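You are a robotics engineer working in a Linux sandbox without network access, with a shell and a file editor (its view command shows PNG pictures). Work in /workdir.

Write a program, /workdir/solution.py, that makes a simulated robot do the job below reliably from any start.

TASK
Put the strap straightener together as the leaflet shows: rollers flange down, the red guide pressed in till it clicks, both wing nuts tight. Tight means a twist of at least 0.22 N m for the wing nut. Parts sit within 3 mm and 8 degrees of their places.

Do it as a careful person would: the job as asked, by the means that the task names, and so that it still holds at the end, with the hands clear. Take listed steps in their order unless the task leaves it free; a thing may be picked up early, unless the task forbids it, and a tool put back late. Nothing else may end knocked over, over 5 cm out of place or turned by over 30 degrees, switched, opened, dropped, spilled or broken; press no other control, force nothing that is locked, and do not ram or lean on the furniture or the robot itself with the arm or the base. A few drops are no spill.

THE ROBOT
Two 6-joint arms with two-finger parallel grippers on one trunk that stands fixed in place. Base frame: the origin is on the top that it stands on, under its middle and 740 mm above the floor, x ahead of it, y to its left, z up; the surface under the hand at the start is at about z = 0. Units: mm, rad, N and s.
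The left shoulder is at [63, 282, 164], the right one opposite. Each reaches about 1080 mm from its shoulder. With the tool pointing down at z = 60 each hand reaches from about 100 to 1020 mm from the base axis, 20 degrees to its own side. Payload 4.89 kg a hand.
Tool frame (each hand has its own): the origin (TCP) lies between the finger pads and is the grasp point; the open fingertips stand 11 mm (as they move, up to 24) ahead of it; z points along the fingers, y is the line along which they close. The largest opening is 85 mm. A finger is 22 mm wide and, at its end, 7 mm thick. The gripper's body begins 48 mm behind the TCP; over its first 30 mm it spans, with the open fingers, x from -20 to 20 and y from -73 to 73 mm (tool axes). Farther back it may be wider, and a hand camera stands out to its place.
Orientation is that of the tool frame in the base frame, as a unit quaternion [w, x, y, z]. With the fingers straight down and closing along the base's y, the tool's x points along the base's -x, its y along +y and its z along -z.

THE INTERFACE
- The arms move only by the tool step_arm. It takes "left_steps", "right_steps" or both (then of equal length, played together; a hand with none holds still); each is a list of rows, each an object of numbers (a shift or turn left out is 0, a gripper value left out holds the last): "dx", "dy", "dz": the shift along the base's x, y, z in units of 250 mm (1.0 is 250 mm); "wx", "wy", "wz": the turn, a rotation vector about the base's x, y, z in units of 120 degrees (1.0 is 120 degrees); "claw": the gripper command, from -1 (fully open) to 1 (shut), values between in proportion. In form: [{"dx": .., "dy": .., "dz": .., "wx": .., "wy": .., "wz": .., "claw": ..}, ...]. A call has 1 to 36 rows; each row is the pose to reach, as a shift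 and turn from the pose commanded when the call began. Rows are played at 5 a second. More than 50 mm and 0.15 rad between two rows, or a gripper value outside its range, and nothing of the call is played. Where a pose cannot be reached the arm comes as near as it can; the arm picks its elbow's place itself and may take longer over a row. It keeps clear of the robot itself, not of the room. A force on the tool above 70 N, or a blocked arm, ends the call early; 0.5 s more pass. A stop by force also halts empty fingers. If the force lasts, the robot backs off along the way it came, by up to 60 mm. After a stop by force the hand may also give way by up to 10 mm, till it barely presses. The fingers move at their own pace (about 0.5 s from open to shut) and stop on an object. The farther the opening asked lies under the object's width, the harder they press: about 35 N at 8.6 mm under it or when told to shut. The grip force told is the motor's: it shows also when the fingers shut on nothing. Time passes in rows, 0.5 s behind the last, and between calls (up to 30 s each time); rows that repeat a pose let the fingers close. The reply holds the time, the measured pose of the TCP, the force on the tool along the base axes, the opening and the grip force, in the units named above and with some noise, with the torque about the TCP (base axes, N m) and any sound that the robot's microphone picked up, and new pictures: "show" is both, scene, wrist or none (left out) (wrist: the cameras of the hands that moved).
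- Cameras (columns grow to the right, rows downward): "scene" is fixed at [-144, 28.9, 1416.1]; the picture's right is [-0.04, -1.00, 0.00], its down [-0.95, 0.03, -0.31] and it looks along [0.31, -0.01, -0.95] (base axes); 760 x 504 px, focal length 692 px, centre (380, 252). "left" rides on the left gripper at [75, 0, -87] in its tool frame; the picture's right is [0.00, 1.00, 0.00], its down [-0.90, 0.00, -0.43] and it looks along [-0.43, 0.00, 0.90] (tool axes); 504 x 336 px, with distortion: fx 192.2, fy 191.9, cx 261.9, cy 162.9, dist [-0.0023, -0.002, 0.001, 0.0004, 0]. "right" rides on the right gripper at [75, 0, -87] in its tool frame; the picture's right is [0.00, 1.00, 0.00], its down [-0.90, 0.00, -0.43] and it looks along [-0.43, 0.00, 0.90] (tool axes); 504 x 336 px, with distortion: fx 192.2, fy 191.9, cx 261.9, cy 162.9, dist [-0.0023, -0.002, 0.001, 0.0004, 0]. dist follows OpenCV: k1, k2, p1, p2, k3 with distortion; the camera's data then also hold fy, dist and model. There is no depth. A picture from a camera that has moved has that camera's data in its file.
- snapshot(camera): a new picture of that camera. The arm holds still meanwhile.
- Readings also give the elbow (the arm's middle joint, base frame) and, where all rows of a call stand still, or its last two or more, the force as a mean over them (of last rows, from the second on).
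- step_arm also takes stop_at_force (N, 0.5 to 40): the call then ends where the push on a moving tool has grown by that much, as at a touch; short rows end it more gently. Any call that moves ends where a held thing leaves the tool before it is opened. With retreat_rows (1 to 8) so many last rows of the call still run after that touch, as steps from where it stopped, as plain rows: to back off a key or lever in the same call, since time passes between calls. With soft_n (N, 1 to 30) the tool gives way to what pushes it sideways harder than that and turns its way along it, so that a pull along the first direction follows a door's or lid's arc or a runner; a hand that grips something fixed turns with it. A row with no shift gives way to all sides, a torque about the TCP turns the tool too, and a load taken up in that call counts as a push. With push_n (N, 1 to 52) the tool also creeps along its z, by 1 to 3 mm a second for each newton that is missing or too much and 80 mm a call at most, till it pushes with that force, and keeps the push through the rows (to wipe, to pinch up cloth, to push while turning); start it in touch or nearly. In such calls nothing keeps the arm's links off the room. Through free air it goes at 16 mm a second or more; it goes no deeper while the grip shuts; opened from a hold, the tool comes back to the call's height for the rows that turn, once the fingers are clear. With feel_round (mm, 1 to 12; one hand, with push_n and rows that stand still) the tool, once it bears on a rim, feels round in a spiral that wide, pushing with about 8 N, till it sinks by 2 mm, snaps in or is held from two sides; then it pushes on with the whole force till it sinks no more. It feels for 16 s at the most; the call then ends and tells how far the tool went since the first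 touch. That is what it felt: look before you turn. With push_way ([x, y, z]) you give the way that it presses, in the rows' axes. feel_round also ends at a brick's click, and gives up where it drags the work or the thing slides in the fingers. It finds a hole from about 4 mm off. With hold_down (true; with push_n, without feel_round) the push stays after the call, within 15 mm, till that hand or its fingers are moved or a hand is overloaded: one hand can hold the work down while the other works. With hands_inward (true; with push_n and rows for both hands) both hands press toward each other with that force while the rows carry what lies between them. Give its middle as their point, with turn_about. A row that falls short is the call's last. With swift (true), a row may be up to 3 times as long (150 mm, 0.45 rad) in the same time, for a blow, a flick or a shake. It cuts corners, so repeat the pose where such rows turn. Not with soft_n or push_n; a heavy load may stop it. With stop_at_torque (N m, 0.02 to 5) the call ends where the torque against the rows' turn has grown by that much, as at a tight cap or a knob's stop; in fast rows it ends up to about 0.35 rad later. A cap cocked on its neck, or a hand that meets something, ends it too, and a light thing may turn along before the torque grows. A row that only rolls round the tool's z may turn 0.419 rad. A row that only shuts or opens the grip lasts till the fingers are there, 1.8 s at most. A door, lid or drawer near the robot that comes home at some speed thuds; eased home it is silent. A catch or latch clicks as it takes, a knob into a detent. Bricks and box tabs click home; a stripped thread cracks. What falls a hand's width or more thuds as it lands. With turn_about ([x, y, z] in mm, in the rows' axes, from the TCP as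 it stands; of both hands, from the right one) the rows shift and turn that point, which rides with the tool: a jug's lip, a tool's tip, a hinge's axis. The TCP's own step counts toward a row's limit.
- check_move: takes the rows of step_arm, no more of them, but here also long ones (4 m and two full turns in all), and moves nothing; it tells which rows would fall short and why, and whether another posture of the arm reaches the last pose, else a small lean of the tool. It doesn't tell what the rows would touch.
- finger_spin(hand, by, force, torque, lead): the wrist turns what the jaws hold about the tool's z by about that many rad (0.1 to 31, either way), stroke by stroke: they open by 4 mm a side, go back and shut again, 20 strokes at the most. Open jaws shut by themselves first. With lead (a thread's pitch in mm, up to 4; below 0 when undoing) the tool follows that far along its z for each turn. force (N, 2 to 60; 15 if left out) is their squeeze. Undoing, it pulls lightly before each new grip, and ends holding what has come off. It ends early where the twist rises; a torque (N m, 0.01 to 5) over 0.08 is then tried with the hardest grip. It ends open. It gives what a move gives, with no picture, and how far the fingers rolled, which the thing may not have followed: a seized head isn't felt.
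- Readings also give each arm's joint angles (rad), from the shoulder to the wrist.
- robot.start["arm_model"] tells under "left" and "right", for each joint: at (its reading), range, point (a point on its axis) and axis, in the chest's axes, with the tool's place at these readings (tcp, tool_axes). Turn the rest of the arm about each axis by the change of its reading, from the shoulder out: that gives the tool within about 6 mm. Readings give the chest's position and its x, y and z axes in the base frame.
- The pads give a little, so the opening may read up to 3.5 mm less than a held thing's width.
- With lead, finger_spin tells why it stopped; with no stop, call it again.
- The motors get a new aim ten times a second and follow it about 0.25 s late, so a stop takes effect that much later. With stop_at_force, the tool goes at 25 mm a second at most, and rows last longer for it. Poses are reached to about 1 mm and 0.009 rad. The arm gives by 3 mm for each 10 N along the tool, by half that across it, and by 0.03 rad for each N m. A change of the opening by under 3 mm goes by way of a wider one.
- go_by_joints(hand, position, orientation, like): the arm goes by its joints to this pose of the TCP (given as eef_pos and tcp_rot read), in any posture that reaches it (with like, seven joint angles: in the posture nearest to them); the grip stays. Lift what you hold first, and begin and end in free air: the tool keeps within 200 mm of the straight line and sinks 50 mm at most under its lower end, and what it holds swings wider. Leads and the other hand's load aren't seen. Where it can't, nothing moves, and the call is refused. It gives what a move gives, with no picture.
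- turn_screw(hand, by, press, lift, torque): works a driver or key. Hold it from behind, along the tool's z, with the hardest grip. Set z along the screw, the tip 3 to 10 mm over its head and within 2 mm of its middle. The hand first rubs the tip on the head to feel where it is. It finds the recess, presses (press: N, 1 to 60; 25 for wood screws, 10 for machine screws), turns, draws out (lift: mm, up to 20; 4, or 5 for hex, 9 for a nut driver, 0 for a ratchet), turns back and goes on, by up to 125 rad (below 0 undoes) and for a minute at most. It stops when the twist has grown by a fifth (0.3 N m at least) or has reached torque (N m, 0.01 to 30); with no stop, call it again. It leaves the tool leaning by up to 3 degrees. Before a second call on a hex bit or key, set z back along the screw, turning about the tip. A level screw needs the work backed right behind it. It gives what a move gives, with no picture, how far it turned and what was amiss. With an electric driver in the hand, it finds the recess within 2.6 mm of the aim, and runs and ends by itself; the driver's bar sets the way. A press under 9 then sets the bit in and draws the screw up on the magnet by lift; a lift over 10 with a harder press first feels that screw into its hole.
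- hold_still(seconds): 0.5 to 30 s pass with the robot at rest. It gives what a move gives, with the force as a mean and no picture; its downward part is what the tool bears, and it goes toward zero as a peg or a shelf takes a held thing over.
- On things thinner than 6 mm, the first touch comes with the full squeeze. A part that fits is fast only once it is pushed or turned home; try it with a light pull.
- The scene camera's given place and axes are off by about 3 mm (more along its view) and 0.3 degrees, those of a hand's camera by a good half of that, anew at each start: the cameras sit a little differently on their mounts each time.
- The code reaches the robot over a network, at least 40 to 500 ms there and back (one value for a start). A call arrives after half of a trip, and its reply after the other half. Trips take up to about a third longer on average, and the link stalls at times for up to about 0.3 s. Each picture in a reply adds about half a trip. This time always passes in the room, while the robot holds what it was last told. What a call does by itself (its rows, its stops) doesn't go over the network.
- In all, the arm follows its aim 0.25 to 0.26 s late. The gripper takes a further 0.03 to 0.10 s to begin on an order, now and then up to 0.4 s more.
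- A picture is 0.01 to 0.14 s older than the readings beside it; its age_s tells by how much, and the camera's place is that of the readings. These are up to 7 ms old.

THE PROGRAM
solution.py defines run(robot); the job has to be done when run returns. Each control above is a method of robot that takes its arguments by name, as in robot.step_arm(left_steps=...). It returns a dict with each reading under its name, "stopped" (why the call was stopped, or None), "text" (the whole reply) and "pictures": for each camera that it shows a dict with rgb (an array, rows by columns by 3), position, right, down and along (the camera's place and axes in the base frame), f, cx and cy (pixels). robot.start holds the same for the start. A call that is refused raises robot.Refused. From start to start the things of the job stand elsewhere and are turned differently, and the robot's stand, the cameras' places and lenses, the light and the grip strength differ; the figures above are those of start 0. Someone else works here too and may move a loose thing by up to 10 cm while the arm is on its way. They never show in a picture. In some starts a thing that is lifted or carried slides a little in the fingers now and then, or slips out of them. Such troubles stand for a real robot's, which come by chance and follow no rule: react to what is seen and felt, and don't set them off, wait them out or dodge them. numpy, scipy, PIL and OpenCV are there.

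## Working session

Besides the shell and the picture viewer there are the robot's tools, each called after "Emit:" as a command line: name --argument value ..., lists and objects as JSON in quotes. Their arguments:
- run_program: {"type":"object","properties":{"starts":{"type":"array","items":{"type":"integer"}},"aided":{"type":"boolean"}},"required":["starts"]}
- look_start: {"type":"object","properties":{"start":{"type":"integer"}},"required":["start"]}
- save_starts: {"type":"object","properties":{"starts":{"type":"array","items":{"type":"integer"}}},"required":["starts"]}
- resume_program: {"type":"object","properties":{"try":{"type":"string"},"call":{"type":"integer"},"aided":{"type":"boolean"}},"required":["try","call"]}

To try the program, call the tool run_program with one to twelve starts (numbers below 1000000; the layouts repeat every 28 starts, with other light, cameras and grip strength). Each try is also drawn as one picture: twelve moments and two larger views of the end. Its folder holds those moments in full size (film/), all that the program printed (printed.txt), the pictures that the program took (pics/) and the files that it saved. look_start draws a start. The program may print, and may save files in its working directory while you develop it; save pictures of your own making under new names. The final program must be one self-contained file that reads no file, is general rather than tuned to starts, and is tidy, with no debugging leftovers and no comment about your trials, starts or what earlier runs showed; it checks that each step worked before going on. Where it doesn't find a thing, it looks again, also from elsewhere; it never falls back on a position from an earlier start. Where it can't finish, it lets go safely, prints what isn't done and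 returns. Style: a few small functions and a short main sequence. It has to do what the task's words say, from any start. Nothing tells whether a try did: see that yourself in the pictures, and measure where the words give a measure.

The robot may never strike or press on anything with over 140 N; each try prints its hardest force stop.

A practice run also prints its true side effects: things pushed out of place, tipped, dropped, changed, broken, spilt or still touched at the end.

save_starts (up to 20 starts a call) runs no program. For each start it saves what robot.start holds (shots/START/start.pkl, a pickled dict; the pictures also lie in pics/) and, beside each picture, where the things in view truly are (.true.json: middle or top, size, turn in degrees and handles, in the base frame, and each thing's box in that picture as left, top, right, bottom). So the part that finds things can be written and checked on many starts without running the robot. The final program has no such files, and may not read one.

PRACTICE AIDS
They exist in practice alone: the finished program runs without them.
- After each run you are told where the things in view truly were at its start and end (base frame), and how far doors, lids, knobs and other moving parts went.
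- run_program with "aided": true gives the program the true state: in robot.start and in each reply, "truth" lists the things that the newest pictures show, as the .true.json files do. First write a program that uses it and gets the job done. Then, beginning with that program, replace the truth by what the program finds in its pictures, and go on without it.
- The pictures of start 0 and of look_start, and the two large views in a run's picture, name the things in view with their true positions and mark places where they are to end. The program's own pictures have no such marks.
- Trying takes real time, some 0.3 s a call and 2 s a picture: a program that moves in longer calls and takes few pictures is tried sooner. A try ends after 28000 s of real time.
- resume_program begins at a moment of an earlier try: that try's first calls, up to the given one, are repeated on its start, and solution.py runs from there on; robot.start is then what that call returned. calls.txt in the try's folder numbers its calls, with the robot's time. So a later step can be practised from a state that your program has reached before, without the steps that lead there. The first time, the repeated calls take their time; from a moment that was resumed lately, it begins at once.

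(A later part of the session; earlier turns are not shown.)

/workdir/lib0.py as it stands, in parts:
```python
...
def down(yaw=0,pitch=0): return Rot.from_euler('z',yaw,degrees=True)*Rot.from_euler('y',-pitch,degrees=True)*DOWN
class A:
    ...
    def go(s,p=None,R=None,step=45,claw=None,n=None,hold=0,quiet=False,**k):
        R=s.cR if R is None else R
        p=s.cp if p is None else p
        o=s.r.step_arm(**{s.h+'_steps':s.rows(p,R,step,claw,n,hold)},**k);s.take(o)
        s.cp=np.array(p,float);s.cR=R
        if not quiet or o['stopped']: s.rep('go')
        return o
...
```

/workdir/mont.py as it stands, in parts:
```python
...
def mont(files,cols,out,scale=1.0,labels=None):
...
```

Emit:
run_program --starts '[0]' --aided true

```text
start 0: the program ran to its end; ended at 149 s after 127 calls; force stops 0; side effects: none; picture: runs/005_start0/film.png
truly, at the start (base frame, mm): straightener base middle [264.0, -31.0, 30.0], turned -93.0 degrees; axle middle [197.0, 259.0, 28.0], turned -89.0 degrees; roller middle [117.0, 26.0, 11.0], turned -136.0 degrees; roller middle [147.0, -238.0, 11.0], turned -100.0 degrees; axle middle [199.0, 199.0, 28.0], turned -89.0 degrees; roller middle [410.0, 146.0, 11.0], turned 153.0 degrees; roller middle [385.0, -323.0, 11.0], turned -19.0 degrees; roller middle [551.0, 156.0, 11.0], turned 13.0 degrees; brass spacer middle [89.0, -220.0, 11.0], turned 48.0 degrees; brass spacer middle [148.0, -156.0, 11.0], turned -176.0 degrees; cover plate middle [368.0, -47.0, 17.0], turned -88.0 degrees; wing nut middle [230.0, -255.0, 10.0], turned -148.0 degrees; wing nut middle [386.0, -223.0, 10.0], turned 141.0 degrees; strap guide middle [438.0, -66.0, 17.0], turned 20.0 degrees; woven hamper middle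 [600.0, 400.0, 90.0], turned -85.0 degrees; leaflet middle [581.0, -100.0, 133.0], turned -86.0 degrees
truly, at the end (base frame, mm): straightener base middle [264.0, -31.0, 30.0], turned -93.0 degrees; axle middle [197.0, 259.0, 28.0], turned -89.0 degrees; roller middle [117.0, 26.0, 11.0], turned -136.0 degrees; axle middle [198.0, 229.0, 28.0], turned -89.0 degrees; axle middle [199.0, 199.0, 28.0], turned -89.0 degrees; roller middle [410.0, 146.0, 11.0], turned 153.0 degrees; axle middle [199.0, 169.0, 28.0], turned -89.0 degrees; roller middle [385.0, -323.0, 11.0], turned -19.0 degrees; axle middle [200.0, 139.0, 28.0], turned -89.0 degrees; roller middle [551.0, 156.0, 11.0], turned 13.0 degrees; cover plate middle [368.0, -47.0, 17.0], turned -88.0 degrees; strap guide middle [438.0, -66.0, 17.0], turned 20.0 degrees; axle holder middle [199.0, 199.0, 10.0], turned -89.0 degrees; woven hamper middle [600.0, 400.0, 90.0], turned -85.0 degrees; plate rest middle [367.0, -47.0, 7.0], turned -88.0 degrees; leaflet middle [581.0, -100.0, 133.0], turned -86.0 degrees
100.] err [-0.2 -0.3 -0.3] [0. 0. 0.] F [0.0, 0.3, 0.7] w 85.0 None t 18.1
r go [264. -31.  90.] err [-0.1  0.8  0.3] [0. 0. 0.] F [-0.7, 1.1, -0.9] w 85.0 None t 18.9
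r go [264. -31. 100.] err [-0.4  0.7  0.5] [0. 0. 0.] F [0.4, 0.1, 0.9] w 85.0 None t 19.7
r still [264. -31. 100.] err [-0.3  0.7  0.5] [0. 0. 0.] F [0.6, -0.4, -0.2] w 85.0 None t 20.9
r go [294. -31.  80.] err [ 0.1  2.3 -0.2] [0. 0. 0.] F [-0.7, -0.6, 0.0] w 85.0 None t 22.3
r go [314. -31. 130.] err [ 1.1 -0.2 -0.3] [0. 0. 0.] F [-0.3, -0.3, 0.5] w 85.0 None t 24.1
r go [324. -31.  80.] err [0.4 0.4 0.6] [0.  0.  0.1] F [-0.2, 0.0, 1.0] w 85.0 None t 26.1
r go [279.  -5.  80.] err [-0.4  0.8  0.4] [ 0.   0.  -0.1] F [-0.4, -0.5, 0.5] w 85.0 None t 29.1
r go [289.   12.3 130. ] err [1.  1.3 1.5] [ 0.   0.  -0.1] F [0.5, -0.4, 0.6] w 85.0 None t 30.8
r go [294.  21.  80.] err [1.1 1.1 0.5] [-0.1  0.1 -0.1] F [0.5, -0.8, -0.9] w 85.0 None t 32.8
r go [249.  -5.  80.] err [-1.1  0.7  0.8] [-0.1 -0.2 -0. ] F [0.3, -0.7, -0.1] w 85.0 None t 35.8
r go [239.   12.3 130. ] err [ 0.6 -0.1 -0.5] [-0.1 -0.2 -0. ] F [0.3, 0.1, -1.1] w 85.0 None t 37.6
r go [234.  21.  80.] err [ 0.1  1.8 -0.4] [ 0.2 -0.   0.3] F [0.4, -0.4, -0.3] w 85.0 None t 39.5
r go [234.5 -25.8  80. ] err [-0.7  1.3 -0.3] [ 0.1 -0.2 -0.1] F [-0.6, 0.2, 1.3] w 85.0 None t 42.3
r go [214.8 -22.3 130. ] err [-0.3  0.1  0.3] [ 0.1 -0.2 -0.1] F [-0.3, 0.6, -0.3] w 85.0 None t 44.1
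r go [204.9 -20.6  80. ] err [-0.8 -1.8  0.6] [-0.   0.2  0.2] F [-0.1, 0.0, 0.6] w 85.0 None t 46.1
r go [264.  -1.  80.] err [ 0.3  0.8 -0.2] [-0.  -0.   0.1] F [0.1, 0.3, -0.3] w 85.0 None t 49.7
r go [264.  19. 130.] err [-0.4  1.8  1. ] [-0.  -0.   0.1] F [0.6, 1.0, -0.6] w 85.0 None t 51.5
r go [264.  29.  80.] err [-0.3  1.8  1.5] [-0.1 -0.1  0. ] F [-0.3, -0.3, -0.3] w 85.0 None t 53.5
r go [279. -57.  80.] err [0.6 1.4 0.5] [ 0.2 -0.1  0.1] F [0.3, 0.0, 0.0] w 85.0 None t 59.5
r go [289.  -74.3 130. ] err [-1.2 -2.2 -1. ] [ 0.1 -0.1  0.1] F [-0.1, 0.2, 0.1] w 85.0 None t 61.2
r go [294. -83.  80.] err [-0.9 -0.3  0. ] [0.1 0.  0.3] F [0.3, -0.3, 0.1] w 85.0 None t 63.3
r go [249. -57.  80.] err [ 0.3 -0.7  0.7] [ 0.2 -0.1  0.1] F [0.1, -0.5, 0.1] w 85.0 None t 66.3
r go [239.  -74.3 130. ] err [2.2 1.2 0.2] [ 0.2 -0.1  0.1] F [-0.3, -0.1, 0.6] w 85.0 None t 68.1
r go [234. -83.  80.] err [0.2 1.  0.7] [0.2 0.1 0.1] F [0.3, 0.8, 0.3] w 85.0 None t 70.1
r go [330. -47. 100.] err [ 0.2 -0.1 -0.1] [-0.1  0.2  0. ] F [0.1, 0.3, 0.4] w 85.0 None t 74.7
```

```bash
cd /workdir; head -22 runs/005_start0/printed.txt; cat > geo.py <<'E'
import numpy as np,pickle,cv2
from scipy import ndimage as ndi
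def load(f):
    o=pickle.load(open(f,'rb'));return list(o['pictures'].values())[0]
def proj(p,X):
    d=np.asarray(X,float)-p['position'];z=d@p['along'];x=d@p['right']/z;y=d@p['down']/z
    k1,k2,p1,p2,k3=p.get('dist',np.zeros(5));r2=x*x+y*y;k=1+r2*(k1+r2*(k2+r2*k3))
    return np.stack([p['cx']+p['f']*(x*k+2*p1*x*y+p2*(r2+2*x*x)),p['cy']+p.get('fy',p['f'])*(y*k+p1*(r2+2*y*y)+2*p2*x*y)],-1)
def rect(p,c,yaw,z,w,h,res):
    u,v=np.meshgrid(np.arange(-w/2,w/2,res),np.arange(h/2,-h/2,-res))
    a=np.radians(yaw);X=np.stack([c[0]+u*np.cos(a)-v*np.sin(a),c[1]+u*np.sin(a)+v*np.cos(a),u*0+z],-1)
    uv=proj(p,X).astype(np.float32)
    return cv2.remap(np.ascontiguousarray(p['rgb'][...,::-1]),uv[...,0],uv[...,1],cv2.INTER_CUBIC)
E
python3 -c "
from geo import *;from mont import *
D='runs/005_start0/'
def crop(n,X,r=45,s=5):
    p=load(D+n+'.pkl');u,v=proj(p,X).astype(int);im=cv2.getRectSubPix(np.ascontiguousarray(p['rgb'][...,::-1]),(2*r,2*r),(float(u),float(v)))[::-1,::-1]
    return cv2.resize(im,None,fx=s,fy=s,interpolation=cv2.INTER_CUBIC)
L=[crop(f'g{k}',[438,-66,16],35) for k in range(4)]+[crop(f'n{k}',[386,-223,10],35) for k in range(4)]+[crop(f'r{k}',[385,-323,10],35) for k in range(2)]+[crop(f's{k}',[148,-156,10],35) for k in range(2)]+[crop(f'a{k}',[199,199,30],35) for k in range(3)]+[crop('b0',[282,-138,38],35)]
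mont(L,4,'v/a.png')
"
```

```text
r go [ 450. -200.  330.] err [ 0.1  0.9 -0.8] [-0.1 -0.2  0. ] F [0.9, -0.1, -0.6] w 85.0 None t 1.4
r still [ 450. -200.  330.] err [ 0.3  0.8 -0.9] [0. 0. 0.] F [0.1, -0.1, 0.1] w 85.0 None t 2.5
r still [ 450. -200.  330.] err [ 0.4  0.8 -0.9] [0. 0. 0.] F [-0.5, 0.9, 0.0] w 85.0 None t 3.6
r go [264. -31. 100.] err [ 1.7 -0.6  4.6] [-0.1  0.   0. ] F [-0.6, -0.4, 0.0] w 85.0 None t 6.0
r still [264. -31. 100.] err [ 2.  -0.7  4.7] [0. 0. 0.] F [0.0, 0.8, 0.2] w 85.0 None t 7.1
r still [264. -31. 100.] err [ 2.  -0.7  4.7] [0. 0. 0.] F [-0.1, -0.6, -0.3] w 85.0 None t 8.2
r go [264.3 -31.  100. ] err [ 0.8 -0.5  3.5] [0. 0. 0.] F [-0.1, 0.1, -0.4] w 85.0 None t 9.0
r go [264.6 -31.  100. ] err [ 0.4 -0.6  2.6] [0. 0. 0.] F [-0.5, -0.4, 0.2] w 85.0 None t 9.8
r go [264.9 -31.  100. ] err [ 0.1 -0.8  1.5] [0. 0. 0.] F [0.1, 0.3, -0.7] w 85.0 None t 10.7
r go [264.6 -31.  100. ] err [ 0.4 -0.7  1.6] [0. 0. 0.] F [-1.0, -0.7, -0.4] w 85.0 None t 11.5
r go [264.3 -31.  100. ] err [-0.3 -0.6  0.5] [0. 0. 0.] F [0.0, -0.2, 0.9] w 85.0 None t 12.3
r go [264. -31. 100.] err [0.  0.1 0.6] [0. 0. 0.] F [-0.5, -0.1, -0.1] w 85.0 None t 13.1
r go [264.  -30.5 100. ] err [ 0.  -0.4  0.6] [0. 0. 0.] F [-0.5, 0.3, 0.2] w 85.0 None t 13.9
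r go [264. -30. 100.] err [ 0.1 -0.9  0.6] [0. 0. 0.] F [-0.4, 0.1, 0.6] w 85.0 None t 14.8
r go [264.  -30.5 100. ] err [-0.8 -0.3  0.5] [0. 0. 0.] F [-0.4, 0.7, 0.4] w 85.0 None t 15.6
r go [264. -31. 100.] err [ 0.  -0.5 -0.6] [0. 0. 0.] F [-0.9, -1.0, 0.3] w 85.0 None t 16.4
r go [264.  -31.  100.5] err [-0.2 -0.3 -0.8] [0. 0. 0.] F [0.1, 0.8, -0.5] w 85.0 None t 17.3
r go [264. -31. 100.] err [-0.2 -0.3 -0.3] [0. 0. 0.] F [0.0, 0.3, 0.7] w 85.0 None t 18.1
r go [264. -31.  90.] err [-0.1  0.8  0.3] [0. 0. 0.] F [-0.7, 1.1, -0.9] w 85.0 None t 18.9
r go [264. -31. 100.] err [-0.4  0.7  0.5] [0. 0. 0.] F [0.4, 0.1, 0.9] w 85.0 None t 19.7
r still [264. -31. 100.] err [-0.3  0.7  0.5] [0. 0. 0.] F [0.6, -0.4, -0.2] w 85.0 None t 20.9
r go [294. -31.  80.] err [ 0.1  2.3 -0.2] [0. 0. 0.] F [-0.7, -0.6, 0.0] w 85.0 None t 22.3
```

View /workdir/v/a.png

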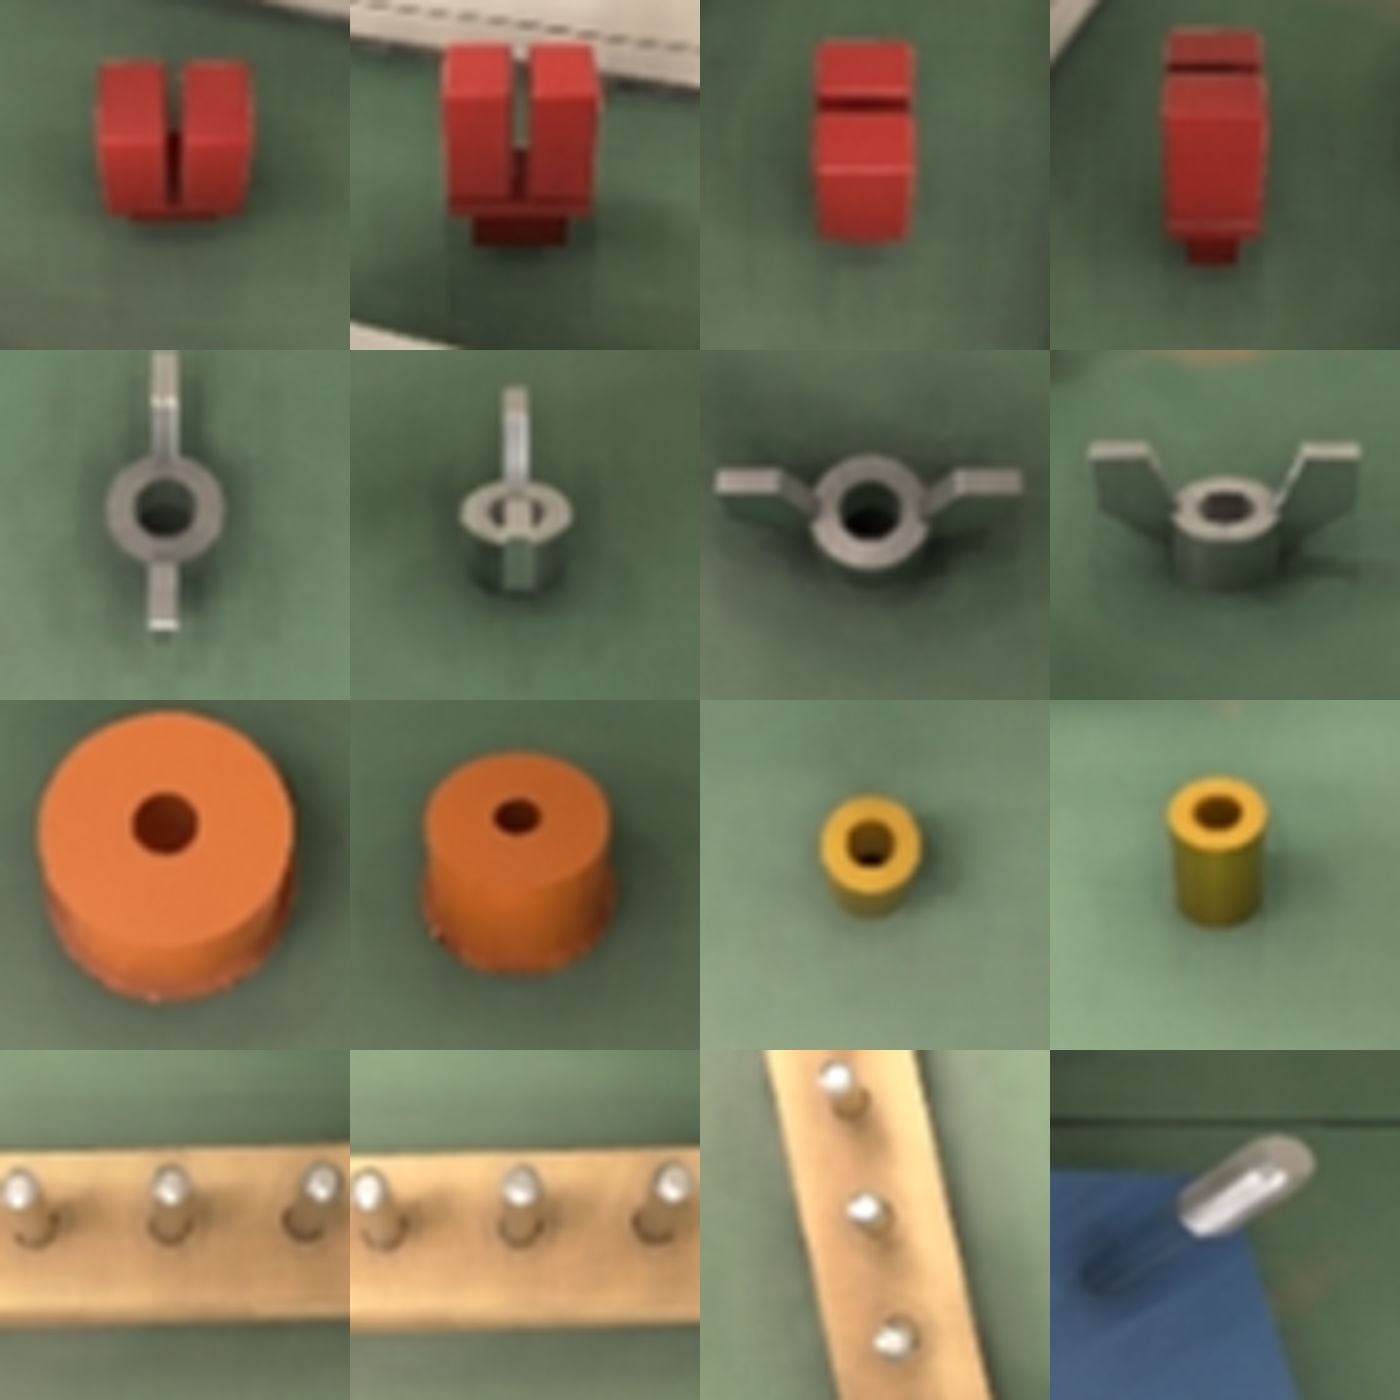

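```bash
cd /workdir; python3 -c "
from geo import *;from mont import *
D='runs/005_start0/'
for k in range(3):
    o=pickle.load(open(D+f'a{k}.pkl','rb'));print(o['last']['text'][:900] if k==1 else '',o['last']['right_eef_pos'])
L=[]
for n,c,yaw,z in (('b1',[264,-31],-93,16),('b10',[264,-31],-93,16),('c0',[368,-47],-88,20)):
    im=rect(load(D+n+'.pkl'),c,yaw,z,280,100,0.2)
    for x in range(-140,141,10): cv2.line(im,(int((x+140)*5),0),(int((x+140)*5),12 if x%50 else 30),(0,255,255),1)
    for y in range(-50,51,10): cv2.line(im,(0,int((50-y)*5)),(12 if y else 30,int((50-y)*5)),(0,255,255),1)
    L.append(im)
mont(L,1,'v/a.png',0.9)
"
```

```text
 [215.6, 201.9, 143.1]
clock: 145.8
left_eef_pos: [651.9, 298.5, 262.3]
left_tcp_rot: [0.0, 0.0, 1.0, 0.0]
left_contact_force: [-0.4, -0.5, 0.2]
left_torque: [-0.01, 0.01, -0.01]
left_width: 85.6
left_gripper_force: 0.2
left_joint angles: [-0.021, 0.246, 0.0, 1.51, 1.756, 1.571, -0.021]
left_elbow: [164.9, 415.1, 580.2]
right_eef_pos: [214.8, 202.0, 143.1]
right_tcp_rot: [0.01, 0.0, 1.0, 0.0]
right_contact_force: [-0.5, 0.0, -1.0]
right_torque: [-0.01, -0.02, 0.02]
right_width: 85.0
right_gripper_force: 0.0
right_joint angles: [1.122, 0.417, 0.0, 1.599, 2.023, 1.588, 1.124]
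right_elbow: [127.8, -263.4, 552.1]
right hand out of reach, approached as far as the arm can: row 1 (row 1: the arm would meet the other arm; short by 6.0 mm and 0.087 rad)
right joints allow a turn about the tool's z of: [0.0, -4.189]
chest position: [-0.0, -0.0, 163.9]
chest axes: [[1.0, 0.0, 0.0], [0.0, 1.0, 0.0], [0.0, 0.0, 1.0]] [214.8, 202.0, 143.1]
 [223.5, 218.0, 151.8]
```

View /workdir/v/a.png

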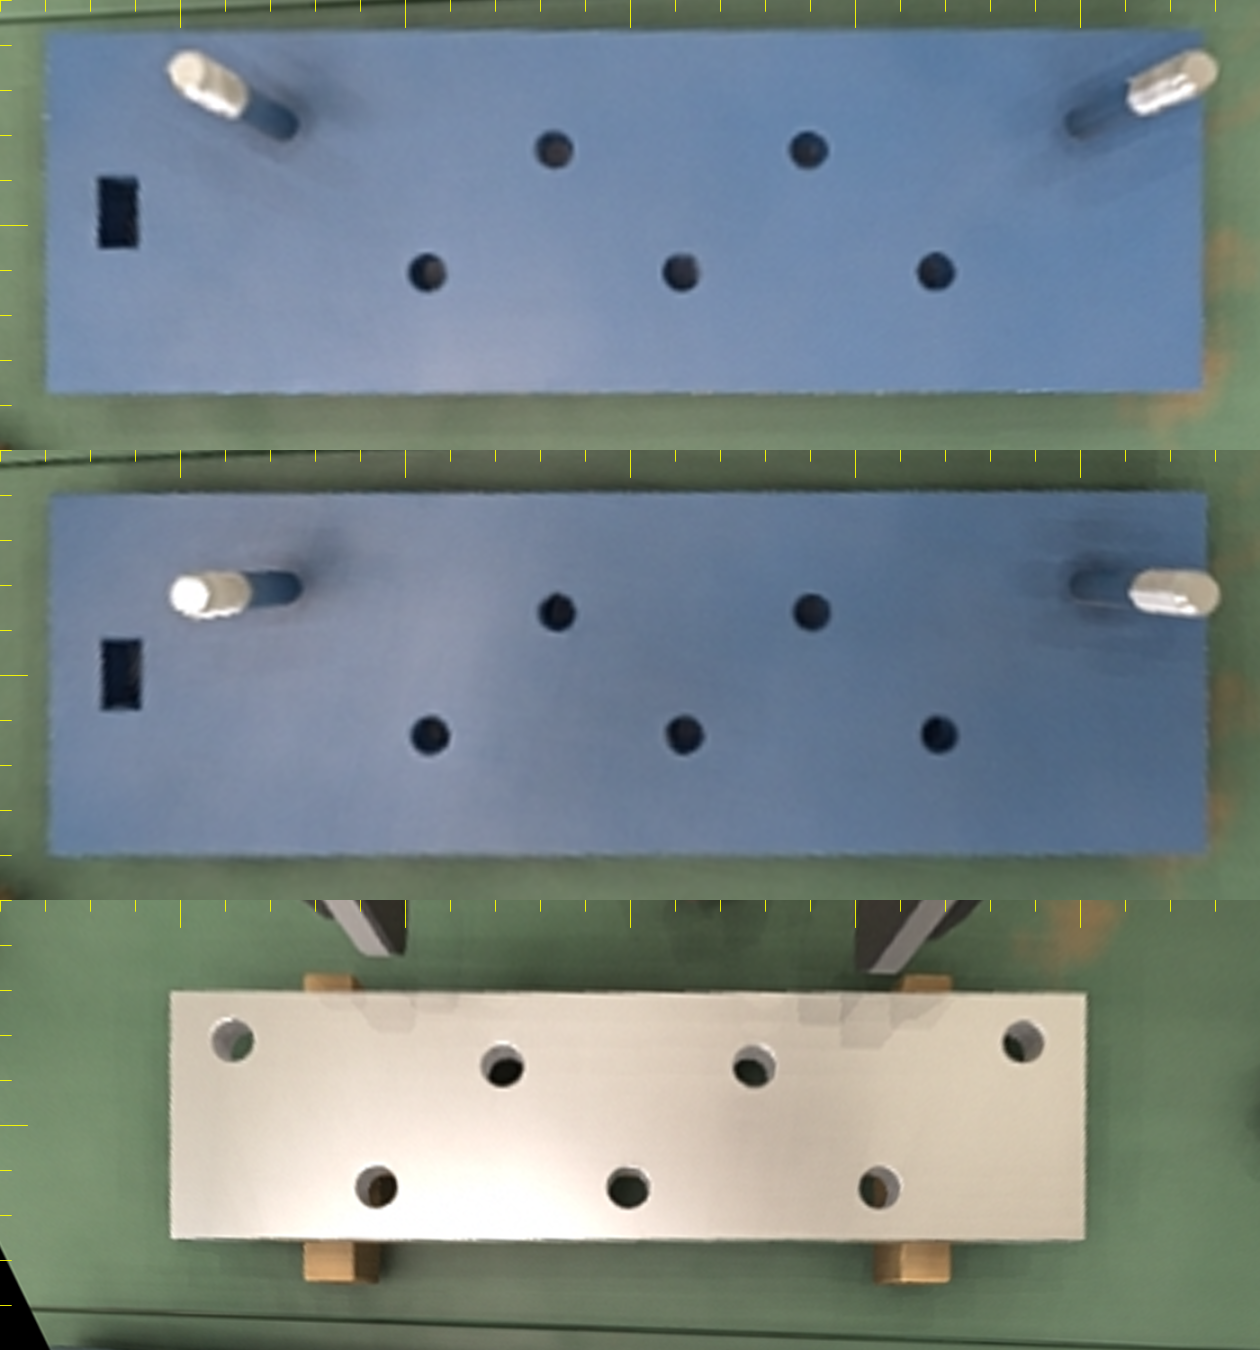

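```bash
cd /workdir; cat > ba0.py <<'E'
from geo import *
from scipy.optimize import least_squares
from scipy.spatial.transform import Rotation as Rot
D='runs/005_start0/'
def corr(p,m):
    R=np.stack([p['right'],p['down'],p['along']],1)
    U,_,Vt=np.linalg.svd(R);R=U@Vt
    q=dict(p);q['position']=p['position']+R@m[:3];R=R@Rot.from_rotvec(m[3:6]).as_matrix()
    q['right'],q['down'],q['along']=R.T
    if len(m)>6: q['f']=p['f']+m[6];q['fy']=p['fy']+m[7];q['cx']=p['cx']+m[8];q['cy']=p['cy']+m[9]
    return q
def edges(p,P,N,ch,reach,sign):
    uv=proj(p,P);n=proj(p,P+0.1*N)-uv
    T=np.cross(N,[0,0,1.]);t=proj(p,P+0.1*T)-uv;t/=np.linalg.norm(t,axis=1)[:,None]
    nn=np.stack([t[:,1],-t[:,0]],1);nn*=np.sign((nn*n).sum(1))[:,None]
    s=np.arange(-reach,reach+.01,.25)
    S=uv[:,None]+s[None,:,None]*nn[:,None]
    prof=ndi.map_coordinates(ch,[S[...,1],S[...,0]],order=3,mode='nearest')
    g=ndi.gaussian_filter1d(prof,2,axis=1,order=1,mode='nearest')*4
    g=np.abs(g) if sign==0 else g*sign
    k=np.clip(g.argmax(1),1,len(s)-2);i=np.arange(len(k))
    a,b,c=g[i,k-1],g[i,k],g[i,k+1];off=s[k]+.25*np.clip(.5*(a-c)/(a-2*b+c-1e-9),-1,1)
    ok=(uv[:,0]>6)&(uv[:,0]<497)&(uv[:,1]>6)&((uv[:,1]<183)|((abs(uv[:,0]-262)<55)&(uv[:,1]<270)))&(b>3)
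    return uv+off[:,None]*nn,nn,ok
th=np.linspace(0,2*np.pi,24,endpoint=False);C=np.stack([np.cos(th),np.sin(th),0*th],1)
def rectpts(u0,u1,v0,v1,n):
    P=[];N=[];t=np.linspace(.2,.8,n)
    for a in t:
        P+=[[u0+a*(u1-u0),v0,0],[u0+a*(u1-u0),v1,0],[u0,v0+a*(v1-v0),0],[u1,v0+a*(v1-v0),0]];N+=[[0,-1,0],[0,1,0],[-1,0,0],[1,0,0]]
    return np.array(P,float),np.array(N,float)
def model(g,nh):
    x,y,yaw,z,r=g[:5];H=np.vstack([[0,0],g[5:5+2*(nh-1)].reshape(-1,2)]);H[1,1]=0
    P=[np.r_[h,0]+r*C for h in H];N=[C]*nh
    for R in g[5+2*(nh-1):].reshape(-1,4):
        a,b=rectpts(*R,8);P.append(a);N.append(b)
    Rz=Rot.from_euler('z',yaw).as_matrix()
    return np.vstack(P)@Rz.T+[x,y,z],np.vstack(N)@Rz.T
def fit(views,g,nh,m,freem,sign):
  for it in range(5):
    P,N=model(g,nh);obs=[]
    for p in views:
        q=corr(p,m);ch=p['rgb'].astype(float).mean(2);ch=ch
        e,n,ok=edges(q,P,N,ch,2.5 if it<2 else 1.5,sign(len(P)))
        obs.append((e,n,ok))
    def res(v):
        mm=v[len(g):] if freem else m
        P,N=model(v[:len(g)],nh)
        return np.concatenate([((proj(corr(p,mm),P)-e)*n).sum(1)[ok] for p,(e,n,ok) in zip(views,obs)]+[np.array(mm[:6])/[1.7,1.7,1.7,.003,.003,.003]*.1])
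    r=least_squares(res,np.r_[g,m] if freem else g,loss='soft_l1',f_scale=.15,x_scale='jac');g=r.x[:len(g)]
    if freem:m=r.x[len(g):]
  print('rms',np.median(abs(r.fun))*1.48,len(r.fun))
  k=0
  for e,n,ok in obs:
      f=r.fun[k:k+ok.sum()];k+=ok.sum();A=n[ok];print(np.round(np.linalg.lstsq(A,np.clip(f,-.5,.5),rcond=None)[0],2),end=' ')
  print();return g,m
np.set_printoptions(precision=2,suppress=True,linewidth=160)
if __name__=='__main__':
  V=[load(D+f'b{k}.pkl') for k in range(21)]
  g=np.array([252.5,-41.5,np.radians(-93),16,4.2, 56,0,-56,0,-28,27,28,27, -129,-120,5.5,21.5])
  for mm in (np.zeros(6),np.zeros(10)):
    g,m=fit(V,g,5,mm,True,lambda n:1)
    print(g[:2],np.degrees(g[2]),g[3:]);print(m[:3],np.degrees(m[3:6]),m[6:])
    if len(mm)==6: m6=m
  g2,_=fit(V,np.r_[g,-139,116,-26.5,53.5],5,m6,False,lambda n:0);print(g2[3:])
  V=[load(D+f'c{k}.pkl') for k in range(3)]
  g=np.array([354.5,-48,np.radians(-88),20,4.7, 56,0,-56,0,-28,27,28,27,-88,33,88,33, -102,102,-11.5,43.5])
  g,m=fit(V,g,7,m6,False,lambda n:np.r_[np.ones(7*24),-np.ones(32)][:,None].T.T if 0 else 0)
  print(g[:2],np.degrees(g[2]),g[3:])
E
python3 ba0.py
```

```text
rms 0.17137105093349142 2953
[0.03 0.17] [ 0.03 -0.18] [-0.08 -0.04] [0.15 0.21] [0.14 0.1 ] [-0.08  0.02] [-0.03 -0.04] [-0.12  0.02] [0.14 0.11] [ 0.11 -0.07] [ 0.11 -0.03] [0.   0.02] [-0.11 -0.  ] [-0.06 -0.01] [-0.02 -0.05] [ 0.01 -0.23] [-0.18  0.07] [-0.13 -0.01] [0.25 0.02] [ 0.13 -0.06] [-0.19  0.01] 
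[251.56 -42.07] -93.28501220361323 [  18.27    4.12   55.91 -681.52  -55.92   -0.06  -27.96   26.94   27.94   26.94 -128.19 -119.52    5.61   21.07]
[-0.47 -0.87 -0.49] [ 0.   -0.11  0.31] []
rms 0.16707127245956252 2953
[0.04 0.18] [ 0.02 -0.14] [-0.07 -0.04] [0.13 0.16] [0.12 0.1 ] [-0.07  0.03] [-0.01 -0.06] [-0.11  0.03] [0.14 0.12] [ 0.09 -0.06] [ 0.11 -0.  ] [-0.01  0.02] [-0.1  -0.05] [-0.06 -0.01] [-0.02 -0.04] [ 0.02 -0.25] [-0.17  0.09] [-0.13 -0.01] [ 0.24 -0.01] [ 0.13 -0.05] [-0.19  0.01] 
[251.52 -42.08] -93.33414464133516 [   18.29     4.12    55.99 -7861.28   -56.03    -0.06   -28.01    26.99    28.      26.99  -128.46  -119.78     5.62    21.11]
[-0.35 -1.23  0.44] [ 0.06 -0.11  0.36] [-1.33 -1.36  0.16 -0.67]
rms 0.17610722552794056 3430
[0.02 0.17] [ 0.02 -0.16] [-0.11 -0.04] [0.15 0.21] [0.14 0.11] [-0.08  0.03] [-0.03 -0.04] [-0.11  0.03] [0.14 0.11] [ 0.1  -0.06] [ 0.07 -0.02] [ 0.03 -0.01] [-0.12  0.  ] [-0.07  0.02] [ 0.01 -0.03] [ 0.02 -0.21] [-0.16  0.06] [-0.13 -0.  ] [0.24 0.02] [ 0.12 -0.05] [-0.18 -0.  ] 
[      18.29        4.12       55.9  -1401486.02      -55.92       -0.03      -27.95       26.96       27.95       26.94     -128.18     -119.51        5.68
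       21.13     -139.74      114.6       -26.37       53.33]
rms 0.23280440692644275 538
[0.06 0.16] [ 0.07 -0.2 ] [-0.03 -0.04] 
[353.15 -47.41] -88.42427798636098 [  20.24    4.63   55.86 -109.91  -55.83    0.05  -27.95   27.02   27.99   27.06  -87.73   32.41   87.77   32.4  -101.63  101.55  -11.43   43.52]
```

```bash
cd /workdir; cat lib0.py > solution.py; cat >> solution.py <<'E'
def chk(robot,a,pts):
    rows=[a.rows(p,R,n=1)[0] for p,R in pts]
    return robot.check_move(**{a.h+'_steps':rows})
def run(robot):
    L=A(robot,'left');R=A(robot,'right')
    L.go([500,300,400]);R.go([500,-300,400])
    L.go([400,700,400],down(45));L.go([194,850,400],down(90));print(L.o['left_joint angles'])
    R.go([400,-100,150])
    t=time.time()
    o=chk(robot,R,[([200,200,150],down(0)),([200,200,30],down(0))]);print(o)
    o=chk(robot,R,[([100,-300,150],down(0)),([100,-300,30],down(0))]);print(o)
    o=chk(robot,R,[([50,0,150],down(0)),([50,0,30],down(0))]);print(o)
    o=chk(robot,R,[([400,-100,150],down(-170)),([400,-100,30],down(-170))]);print(o)
    o=chk(robot,R,[([400,600,150],down(0)),([400,600,30],down(0))]);print(o)
    print(time.time()-t)
    print(R.go()['clock'])
    robot.snapshot(camera='scene')
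    L.go([400,700,400],down(45));R.go([400,-100,400]);R.go([450,-500,400],down(-20));print(R.o['right_joint angles'])
    print(robot.start['truth'][-3:])
    o=robot.snapshot(camera='scene');print(o['truth'])
    o=robot.snapshot(camera='right');print(o['truth'])
E
```

```text
(no output)
```

Emit:
run_program --starts '[2]' --aided true

```text
start 2: the program ran to its end; ended at 18 s after 17 calls; force stops 0; side effects: none; picture: runs/006_start2/film.png
truly, at the start (base frame, mm): straightener base middle [270.0, -37.0, 30.0], turned -84.0 degrees; roller middle [276.0, 313.0, 11.0], turned 167.0 degrees; roller middle [375.0, -156.0, 11.0], turned -128.0 degrees; roller middle [104.0, -31.0, 11.0], turned 83.0 degrees; roller middle [18.0, -237.0, 11.0], turned 35.0 degrees; roller middle [139.0, 154.0, 11.0], turned -97.0 degrees; brass spacer middle [339.0, -281.0, 11.0], turned 74.0 degrees; brass spacer middle [115.0, -126.0, 11.0], turned -163.0 degrees; cover plate middle [376.0, 1.0, 17.0], turned -90.0 degrees; wing nut middle [227.0, -301.0, 10.0], turned -7.0 degrees; strap guide middle [441.0, -132.0, 17.0], turned -107.0 degrees; leaflet middle [586.0, -30.0, 133.0], turned -93.0 degrees; woven hamper middle [600.0, 400.0, 90.0], turned -85.0 degrees; plate rest middle [376.0, 1.0, 7.0], turned -90.0 degrees; basket handle middle [260.0, -465.0, 65.0], turned -90.0 degrees; leaflet middle [609.0, -640.0, 133.0], turned -90.0 degrees
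truly, at the end (base frame, mm): straightener base middle [270.0, -37.0, 30.0], turned -84.0 degrees; roller middle [276.0, 313.0, 11.0], turned 167.0 degrees; roller middle [375.0, -156.0, 11.0], turned -128.0 degrees; roller middle [104.0, -31.0, 11.0], turned 83.0 degrees; roller middle [18.0, -237.0, 11.0], turned 35.0 degrees; roller middle [139.0, 154.0, 11.0], turned -97.0 degrees; brass spacer middle [339.0, -281.0, 11.0], turned 74.0 degrees; brass spacer middle [115.0, -126.0, 11.0], turned -163.0 degrees; cover plate middle [376.0, 1.0, 17.0], turned -90.0 degrees; wing nut middle [227.0, -301.0, 10.0], turned -7.0 degrees; wing nut middle [85.0, -292.0, 10.0], turned 29.0 degrees; strap guide middle [441.0, -132.0, 17.0], turned -107.0 degrees; leaflet middle [609.0, -640.0, 133.0], turned -90.0 degrees; basket handle middle [260.0, -465.0, 65.0], turned -90.0 degrees; shopping basket middle [290.0, -640.0, 55.0], turned -90.0 degrees; brass pin middle [285.0, -415.0, 23.0], turned -90.0 degrees
t_top_z': [5.0, 124.0]}, {'name': 'shopping basket', 'centre': [290.0, -640.0, 55.0], 'size': [179.0, 214.0, 110.0], 'yaw': -90.0, 'tilt': 0, 'foot_top_z': [0.0, 110.0]}, {'name': 'handle holder', 'centre': [260.0, -440.0, 12.0], 'size': [90.0, 144.0, 24.0], 'yaw': -90.0, 'tilt': 0, 'foot_top_z': [0.0, 24.0]}]
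[{'name': 'straightener base', 'centre': [270.0, -37.0, 30.0], 'size': [255.0, 80.0, 60.0], 'yaw': -84.0, 'tilt': 0, 'foot_top_z': [0.0, 60.0]}, {'name': 'roller', 'centre': [276.0, 313.0, 11.0], 'size': [36.0, 34.0, 21.0], 'yaw': 167.0, 'tilt': 0, 'foot_top_z': [0.0, 21.0]}, {'name': 'roller', 'centre': [375.0, -156.0, 11.0], 'size': [36.0, 34.0, 21.0], 'yaw': -128.0, 'tilt': 0, 'foot_top_z': [0.0, 21.0]}, {'name': 'roller', 'centre': [104.0, -31.0, 11.0], 'size': [36.0, 34.0, 21.0], 'yaw': 83.0, 'tilt': 0, 'foot_top_z': [0.0, 21.0]}, {'name': 'roller', 'centre': [18.0, -237.0, 11.0], 'size': [36.0, 34.0, 21.0], 'yaw': 35.0, 'tilt': 0, 'foot_top_z': [0.0, 21.0]}, {'name': 'roller', 'centre': [139.0, 154.0, 11.0], 'size': [36.0, 34.0, 21.0], 'yaw': -97.0, 'tilt': 0, 'foot_top_z': [0.0, 21.0]}, {'name': 'brass spacer', 'centre': [339.0, -281.0, 11.0], 'size': [17.0, 16.0, 22.0], 'yaw': 74.0, 'tilt': 0, 'foot_top_z': [0.0, 22.0]}, {'name': 'brass spacer', 'centre': [115.0, -126.0, 11.0], 'size': [17.0, 16.0, 22.0], 'yaw': -163.0, 'tilt': 0, 'foot_top_z': [0.0, 22.0]}, {'name': 'cover plate', 'centre': [376.0, 1.0, 17.0], 'size': [204.0, 55.0, 6.0], 'yaw': -90.0, 'tilt': 0, 'foot_top_z': [14.0, 20.0]}, {'name': 'wing nut', 'centre': [227.0, -301.0, 10.0], 'size': [38.0, 15.0, 20.0], 'yaw': -7.0, 'tilt': 0, 'foot_top_z': [0.0, 20.0]}, {'name': 'wing nut', 'centre': [85.0, -292.0, 10.0], 'size': [38.0, 15.0, 20.0], 'yaw': 29.0, 'tilt': 0, 'foot_top_z': [0.0, 20.0]}, {'name': 'strap guide', 'centre': [441.0, -132.0, 17.0], 'size': [14.0, 22.0, 33.0], 'yaw': -107.0, 'tilt': 0, 'foot_top_z': [0.0, 33.0]}, {'name': 'leaflet', 'centre': [609.0, -640.0, 133.0], 'size': [420.0, 193.0, 265.0], 'yaw': -90.0, 'tilt': 0, 'foot_top_z': [0.0, 265.0]}, {'name': 'basket handle', 'centre': [260.0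, -465.0, 65.0], 'size': [7.0, 114.0, 119.0], 'yaw': -90.0, 'tilt': 0, 'foot_top_z': [5.0, 124.0]}, {'name': 'shopping basket', 'centre': [290.0, -640.0, 55.0], 'size': [179.0, 214.0, 110.0], 'yaw': -90.0, 'tilt': 0, 'foot_top_z': [0.0, 110.0]}, {'name': 'brass pin', 'centre': [285.0, -415.0, 23.0], 'size': [11.0, 11.0, 31.0], 'yaw': -90.0, 'tilt': 0, 'foot_top_z': [7.0, 38.0]}]
```

```bash
cd /workdir; cut -c1-700 runs/*_start2/printed.txt | head -20
```

```text
l go [500. 300. 400.] err [-1.2 -0.8  1. ] [-0.1 -0.1  0. ] F [-0.5, 0.0, -0.2] w 85.2 None t 1.8
r go [ 500. -300.  400.] err [-0.3  0.3  1.1] [-0.1 -0.1  0. ] F [-1.3, 0.2, -0.6] w 85.2 None t 2.8
l go [400. 700. 400.] err [0.1 1.  0.4] [0. 0. 0.] F [-0.3, 0.0, 0.6] w 85.2 None t 5.5
l go [194. 850. 400.] err [-1.9  0.9 -0.2] [ 0.1 -0.2 -0.2] F [-0.5, 0.3, 0.5] w 85.2 None t 7.5
[-1.578, -0.136, 0.0, 1.562, 1.428, 1.567, -0.009]
r go [ 400. -100.  150.] err [ 0.4 -0.3 -1.5] [-0.2  0.   0. ] F [-0.9, -0.6, -0.3] w 85.2 None t 9.7
{'stopped': None, 'text': 'every row is in reach', 'every row is in reach': '', 'truth': [{'name': 'straightener base', 'centre': [270.0, -37.0, 30.0], 'size': [255.0, 80.0, 60.0], 'yaw': -84.0, 'tilt': 0, 'foot_top_z': [0.0, 60.0]}, {'name': 'roller', 'centre': [276.0, 313.0, 11.0], 'size': [36.0, 34.0, 21.0], 'yaw': 167.0, 'tilt': 0, 'foot_top_z': [0.0, 21.0]}, {'name': 'roller', 'centre': [375.0, -156.0, 11.0], 'size': [36.0, 34.0, 21.0], 'yaw': -128.0, 'tilt': 0, 'foot_top_z': [0.0, 21.0]}, {'name': 'roller', 'centre': [104.0, -31.0, 11.0], 'size': [36.0, 34.0, 21.0], 'yaw': 83.0, 'tilt': 0, 'foot_top_z': [0.0, 21.0]}, {'name': 'roller', 'centre': [18.0, -237.0, 11.0], 'size': [36.0, 34.
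{'stopped': None, 'text': "right hand would fall short: row 1, 2 (row 1: the arm would meet the robot's body; short by 78.0 mm and 0.0 rad; no clear posture reaches the last pose from here)", 'right hand would fall short': "row 1, 2 (row 1: the arm would meet the robot's body; short by 78.0 mm and 0.0 rad; no clear posture reaches the last pose from here)", 'truth': [{'name': 'straightener base', 'centre': [270.0, -37.0, 30.0], 'size': [255.0, 80.0, 60.0], 'yaw': -84.0, 'tilt': 0, 'foot_top_z': [0.0, 60.0]}, {'name': 'roller', 'centre': [276.0, 313.0, 11.0], 'size': [36.0, 34.0, 21.0], 'yaw': 167.0, 'tilt': 0, 'foot_top_z': [0.0, 21.0]}, {'name': 'roller', 'centre': [375.0, -156.0, 11.0], 's
{'stopped': None, 'text': "right hand would fall short: row 1, 2 (row 1: the arm would meet the robot's body; short by 31.0 mm and 0.0 rad; no clear posture reaches the last pose from here; it does with the tool turned by [-0.367, 0.367, 0.0] rad about the base axes)", 'right hand would fall short': "row 1, 2 (row 1: the arm would meet the robot's body; short by 31.0 mm and 0.0 rad; no clear posture reaches the last pose from here; it does with the tool turned by [-0.367, 0.367, 0.0] rad about the base axes)", 'truth': [{'name': 'straightener base', 'centre': [270.0, -37.0, 30.0], 'size': [255.0, 80.0, 60.0], 'yaw': -84.0, 'tilt': 0, 'foot_top_z': [0.0, 60.0]}, {'name': 'roller', 'centre': [
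{'stopped': None, 'text': 'right hand would fall short: row 1, 2 (row 1: joint 6 at its end (1 is at the shoulder); short by 1.0 mm and 0.367 rad; another posture of the arm reaches the last pose)', 'right hand would fall short': 'row 1, 2 (row 1: joint 6 at its end (1 is at the shoulder); short by 1.0 mm and 0.367 rad; another posture of the arm reaches the last pose)', 'truth': [{'name': 'straightener base', 'centre': [270.0, -37.0, 30.0], 'size': [255.0, 80.0, 60.0], 'yaw': -84.0, 'tilt': 0, 'foot_top_z': [0.0, 60.0]}, {'name': 'roller', 'centre': [276.0, 313.0, 11.0], 'size': [36.0, 34.0, 21.0], 'yaw': 167.0, 'tilt': 0, 'foot_top_z': [0.0, 21.0]}, {'name': 'roller', 'centre': [375.0, -15
{'stopped': None, 'text': 'right hand would fall short: row 1, 2 (row 1: joint 3 at its end (1 is at the shoulder); short by 189.0 mm and 0.0 rad; no clear posture reaches the last pose from here)', 'right hand would fall short': 'row 1, 2 (row 1: joint 3 at its end (1 is at the shoulder); short by 189.0 mm and 0.0 rad; no clear posture reaches the last pose from here)', 'truth': [{'name': 'straightener base', 'centre': [270.0, -37.0, 30.0], 'size': [255.0, 80.0, 60.0], 'yaw': -84.0, 'tilt': 0, 'foot_top_z': [0.0, 60.0]}, {'name': 'roller', 'centre': [276.0, 313.0, 11.0], 'size': [36.0, 34.0, 21.0], 'yaw': 167.0, 'tilt': 0, 'foot_top_z': [0.0, 21.0]}, {'name': 'roller', 'centre': [375.0, -15
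1.4269638061523438
r go [ 400. -100.  150.] err [ 0.8 -0.4 -1.3] [0.  0.  0.1] F [-0.2, -0.3, 0.3] w 85.2 None t 11.3
11.3
l go [400. 700. 400.] err [-1.1 -1.9  1. ] [0.2 0.3 0. ] F [0.6, -0.5, 0.2] w 85.2 None t 13.6
r go [ 400. -100.  400.] err [ 0.9 -2.2 -3.1] [ 0.1 -0.1  0. ] F [-0.3, 0.3, -1.1] w 85.2 None t 15.5
r go [ 450. -500.  400.] err [-0.2 -0.3  1.6] [ 0.2  0.1 -0.1] F [-0.5, -0.2, 0.3] w 85.2 None t 17.9
[-0.548, -0.262, 0.0, 1.655, 1.389, 1.567, -0.197]
[{'name': 'plate rest', 'centre': [376.0, 1.0, 7.0], 'size': [152.0, 72.0, 14.0], 'yaw': -90.0, 'tilt': 0, 'foot_top_z': [0.0, 14.0]}, {'name': 'basket handle', 'centre': [260.0, -465.0, 65.0], 'size': [7.0, 114.0, 119.0], 'yaw': -90.0, 'tilt': 0, 'foot_top_z': [5.0, 124.0]}, {'name': 'leaflet', 'centre': [609.0, -640.0, 133.0], 'size': [420.0, 193.0, 265.0], 'yaw': -90.0, 'tilt': 0, 'foot_top_z': [0.0, 265.0]}]
[{'name': 'straightener base', 'centre': [270.0, -37.0, 30.0], 'size': [255.0, 80.0, 60.0], 'yaw': -84.0, 'tilt': 0, 'foot_top_z': [0.0, 60.0]}, {'name': 'roller', 'centre': [276.0, 313.0, 11.0], 'size': [36.0, 34.0, 21.0], 'yaw': 167.0, 'tilt': 0, 'foot_top_z': [0.0, 21.0]}, {'name': 'roller', 'centre': [375.0, -156.0, 11.0], 'size': [36.0, 34.0, 21.0], 'yaw': -128.0, 'tilt': 0, 'foot_top_z': [0.0, 21.0]}, {'name': 'roller', 'centre': [104.0, -31.0, 11.0], 'size': [36.0, 34.0, 21.0], 'yaw': 83.0, 'tilt': 0, 'foot_top_z': [0.0, 21.0]}, {'name': 'roller', 'centre': [18.0, -237.0, 11.0], 'size': [36.0, 34.0, 21.0], 'yaw': 35.0, 'tilt': 0, 'foot_top_z': [0.0, 21.0]}, {'name': 'roller', 'centre'
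```

```bash
cd /workdir; cat lib0.py > solution.py; cat >> solution.py <<'E'
def chk(robot,a,pts):
    rows=[a.rows(p,R,n=1)[0] for p,R in pts]
    return robot.check_move(**{a.h+'_steps':rows})['text']
def swing(a,side,q1,along,z):
    # q1: inward turn, deg
    d=np.radians(-side*q1);u=np.array([np.cos(d),np.sin(d)]);n=np.array([-u[1],u[0]])*-side
    return np.r_[np.array([60,420*side])+along*u+134*n,z],down(-side*q1)
def run(robot):
    L=A(robot,'left');R=A(robot,'right')
    log=open('log.txt','w')
    L.go([500,300,400],quiet=True);R.go([500,-300,400],quiet=True)
    for al,z in ((300,450),(200,450),(200,600),(150,500),(120,400),(250,700)):
        for a,s in ((L,1),):
            print(al,z,chk(robot,a,[swing(a,s,q,al,z) for q in range(0,170,15)])[:200],file=log)
    for q in range(0,166,15): L.go(*swing(L,1,q,200,450),quiet=True)
    print(L.o['left_joint angles'],L.p)
    robot.snapshot(camera='scene')
    R.go([400,-100,130]);res={}
    for x in range(-25,330,50):
        for y in range(-450,460,50):
            if x>230 and y>-250 and y<300: continue
            for yaw in (0,90,180,-90):
                t=chk(robot,R,[([max(x,300),max(y,-250),130],down(yaw/2)),([x,y,130],down(yaw)),([x,y,28],down(yaw))])
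                res[x,y,yaw]=t
    pickle.dump(res,open('reach.pkl','wb'))
E
```

```text
(no output)
```

Emit:
run_program --starts '[2]'

```text
start 2: the program ran to its end; ended at 103 s after 550 calls; force stops 0; side effects: none; picture: runs/007_start2/film.png
truly, at the start (base frame, mm): straightener base middle [270.0, -37.0, 30.0], turned -84.0 degrees; roller middle [276.0, 313.0, 11.0], turned 167.0 degrees; roller middle [375.0, -156.0, 11.0], turned -128.0 degrees; roller middle [104.0, -31.0, 11.0], turned 83.0 degrees; roller middle [18.0, -237.0, 11.0], turned 35.0 degrees; roller middle [139.0, 154.0, 11.0], turned -97.0 degrees; brass spacer middle [339.0, -281.0, 11.0], turned 74.0 degrees; brass spacer middle [115.0, -126.0, 11.0], turned -163.0 degrees; cover plate middle [376.0, 1.0, 17.0], turned -90.0 degrees; wing nut middle [227.0, -301.0, 10.0], turned -7.0 degrees; strap guide middle [441.0, -132.0, 17.0], turned -107.0 degrees; leaflet middle [586.0, -30.0, 133.0], turned -93.0 degrees; woven hamper middle [600.0, 400.0, 90.0], turned -85.0 degrees; plate rest middle [376.0, 1.0, 7.0], turned -90.0 degrees; basket handle middle [260.0, -465.0, 65.0], turned -90.0 degrees; leaflet middle [609.0, -640.0, 133.0], turned -90.0 degrees
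truly, at the end (base frame, mm): straightener base middle [270.0, -37.0, 30.0], turned -84.0 degrees; roller middle [276.0, 313.0, 11.0], turned 167.0 degrees; roller middle [375.0, -156.0, 11.0], turned -128.0 degrees; roller middle [104.0, -31.0, 11.0], turned 83.0 degrees; roller middle [18.0, -237.0, 11.0], turned 35.0 degrees; roller middle [139.0, 154.0, 11.0], turned -97.0 degrees; brass spacer middle [339.0, -281.0, 11.0], turned 74.0 degrees; brass spacer middle [115.0, -126.0, 11.0], turned -163.0 degrees; cover plate middle [376.0, 1.0, 17.0], turned -90.0 degrees; wing nut middle [227.0, -301.0, 10.0], turned -7.0 degrees; wing nut middle [85.0, -292.0, 10.0], turned 29.0 degrees; strap guide middle [441.0, -132.0, 17.0], turned -107.0 degrees; plate rest middle [376.0, 1.0, 7.0], turned -90.0 degrees; leaflet middle [586.0, -30.0, 133.0], turned -93.0 degrees; handle holder middle [260.0, -440.0, 12.0], turned -90.0 degrees; basket handle middle [260.0, -465.0, 65.0], turned -90.0 degrees
[2.882, -0.614, 0.0, 1.702, 1.086, 1.58, 0.002] [-168.8  495.8  451.7]
r go [ 400. -100.  130.] err [ 1.1 -1.3  0.3] [-0.2  0.   0. ] F [0.4, -0.8, -0.7] w 85.2 None t 21.1
```

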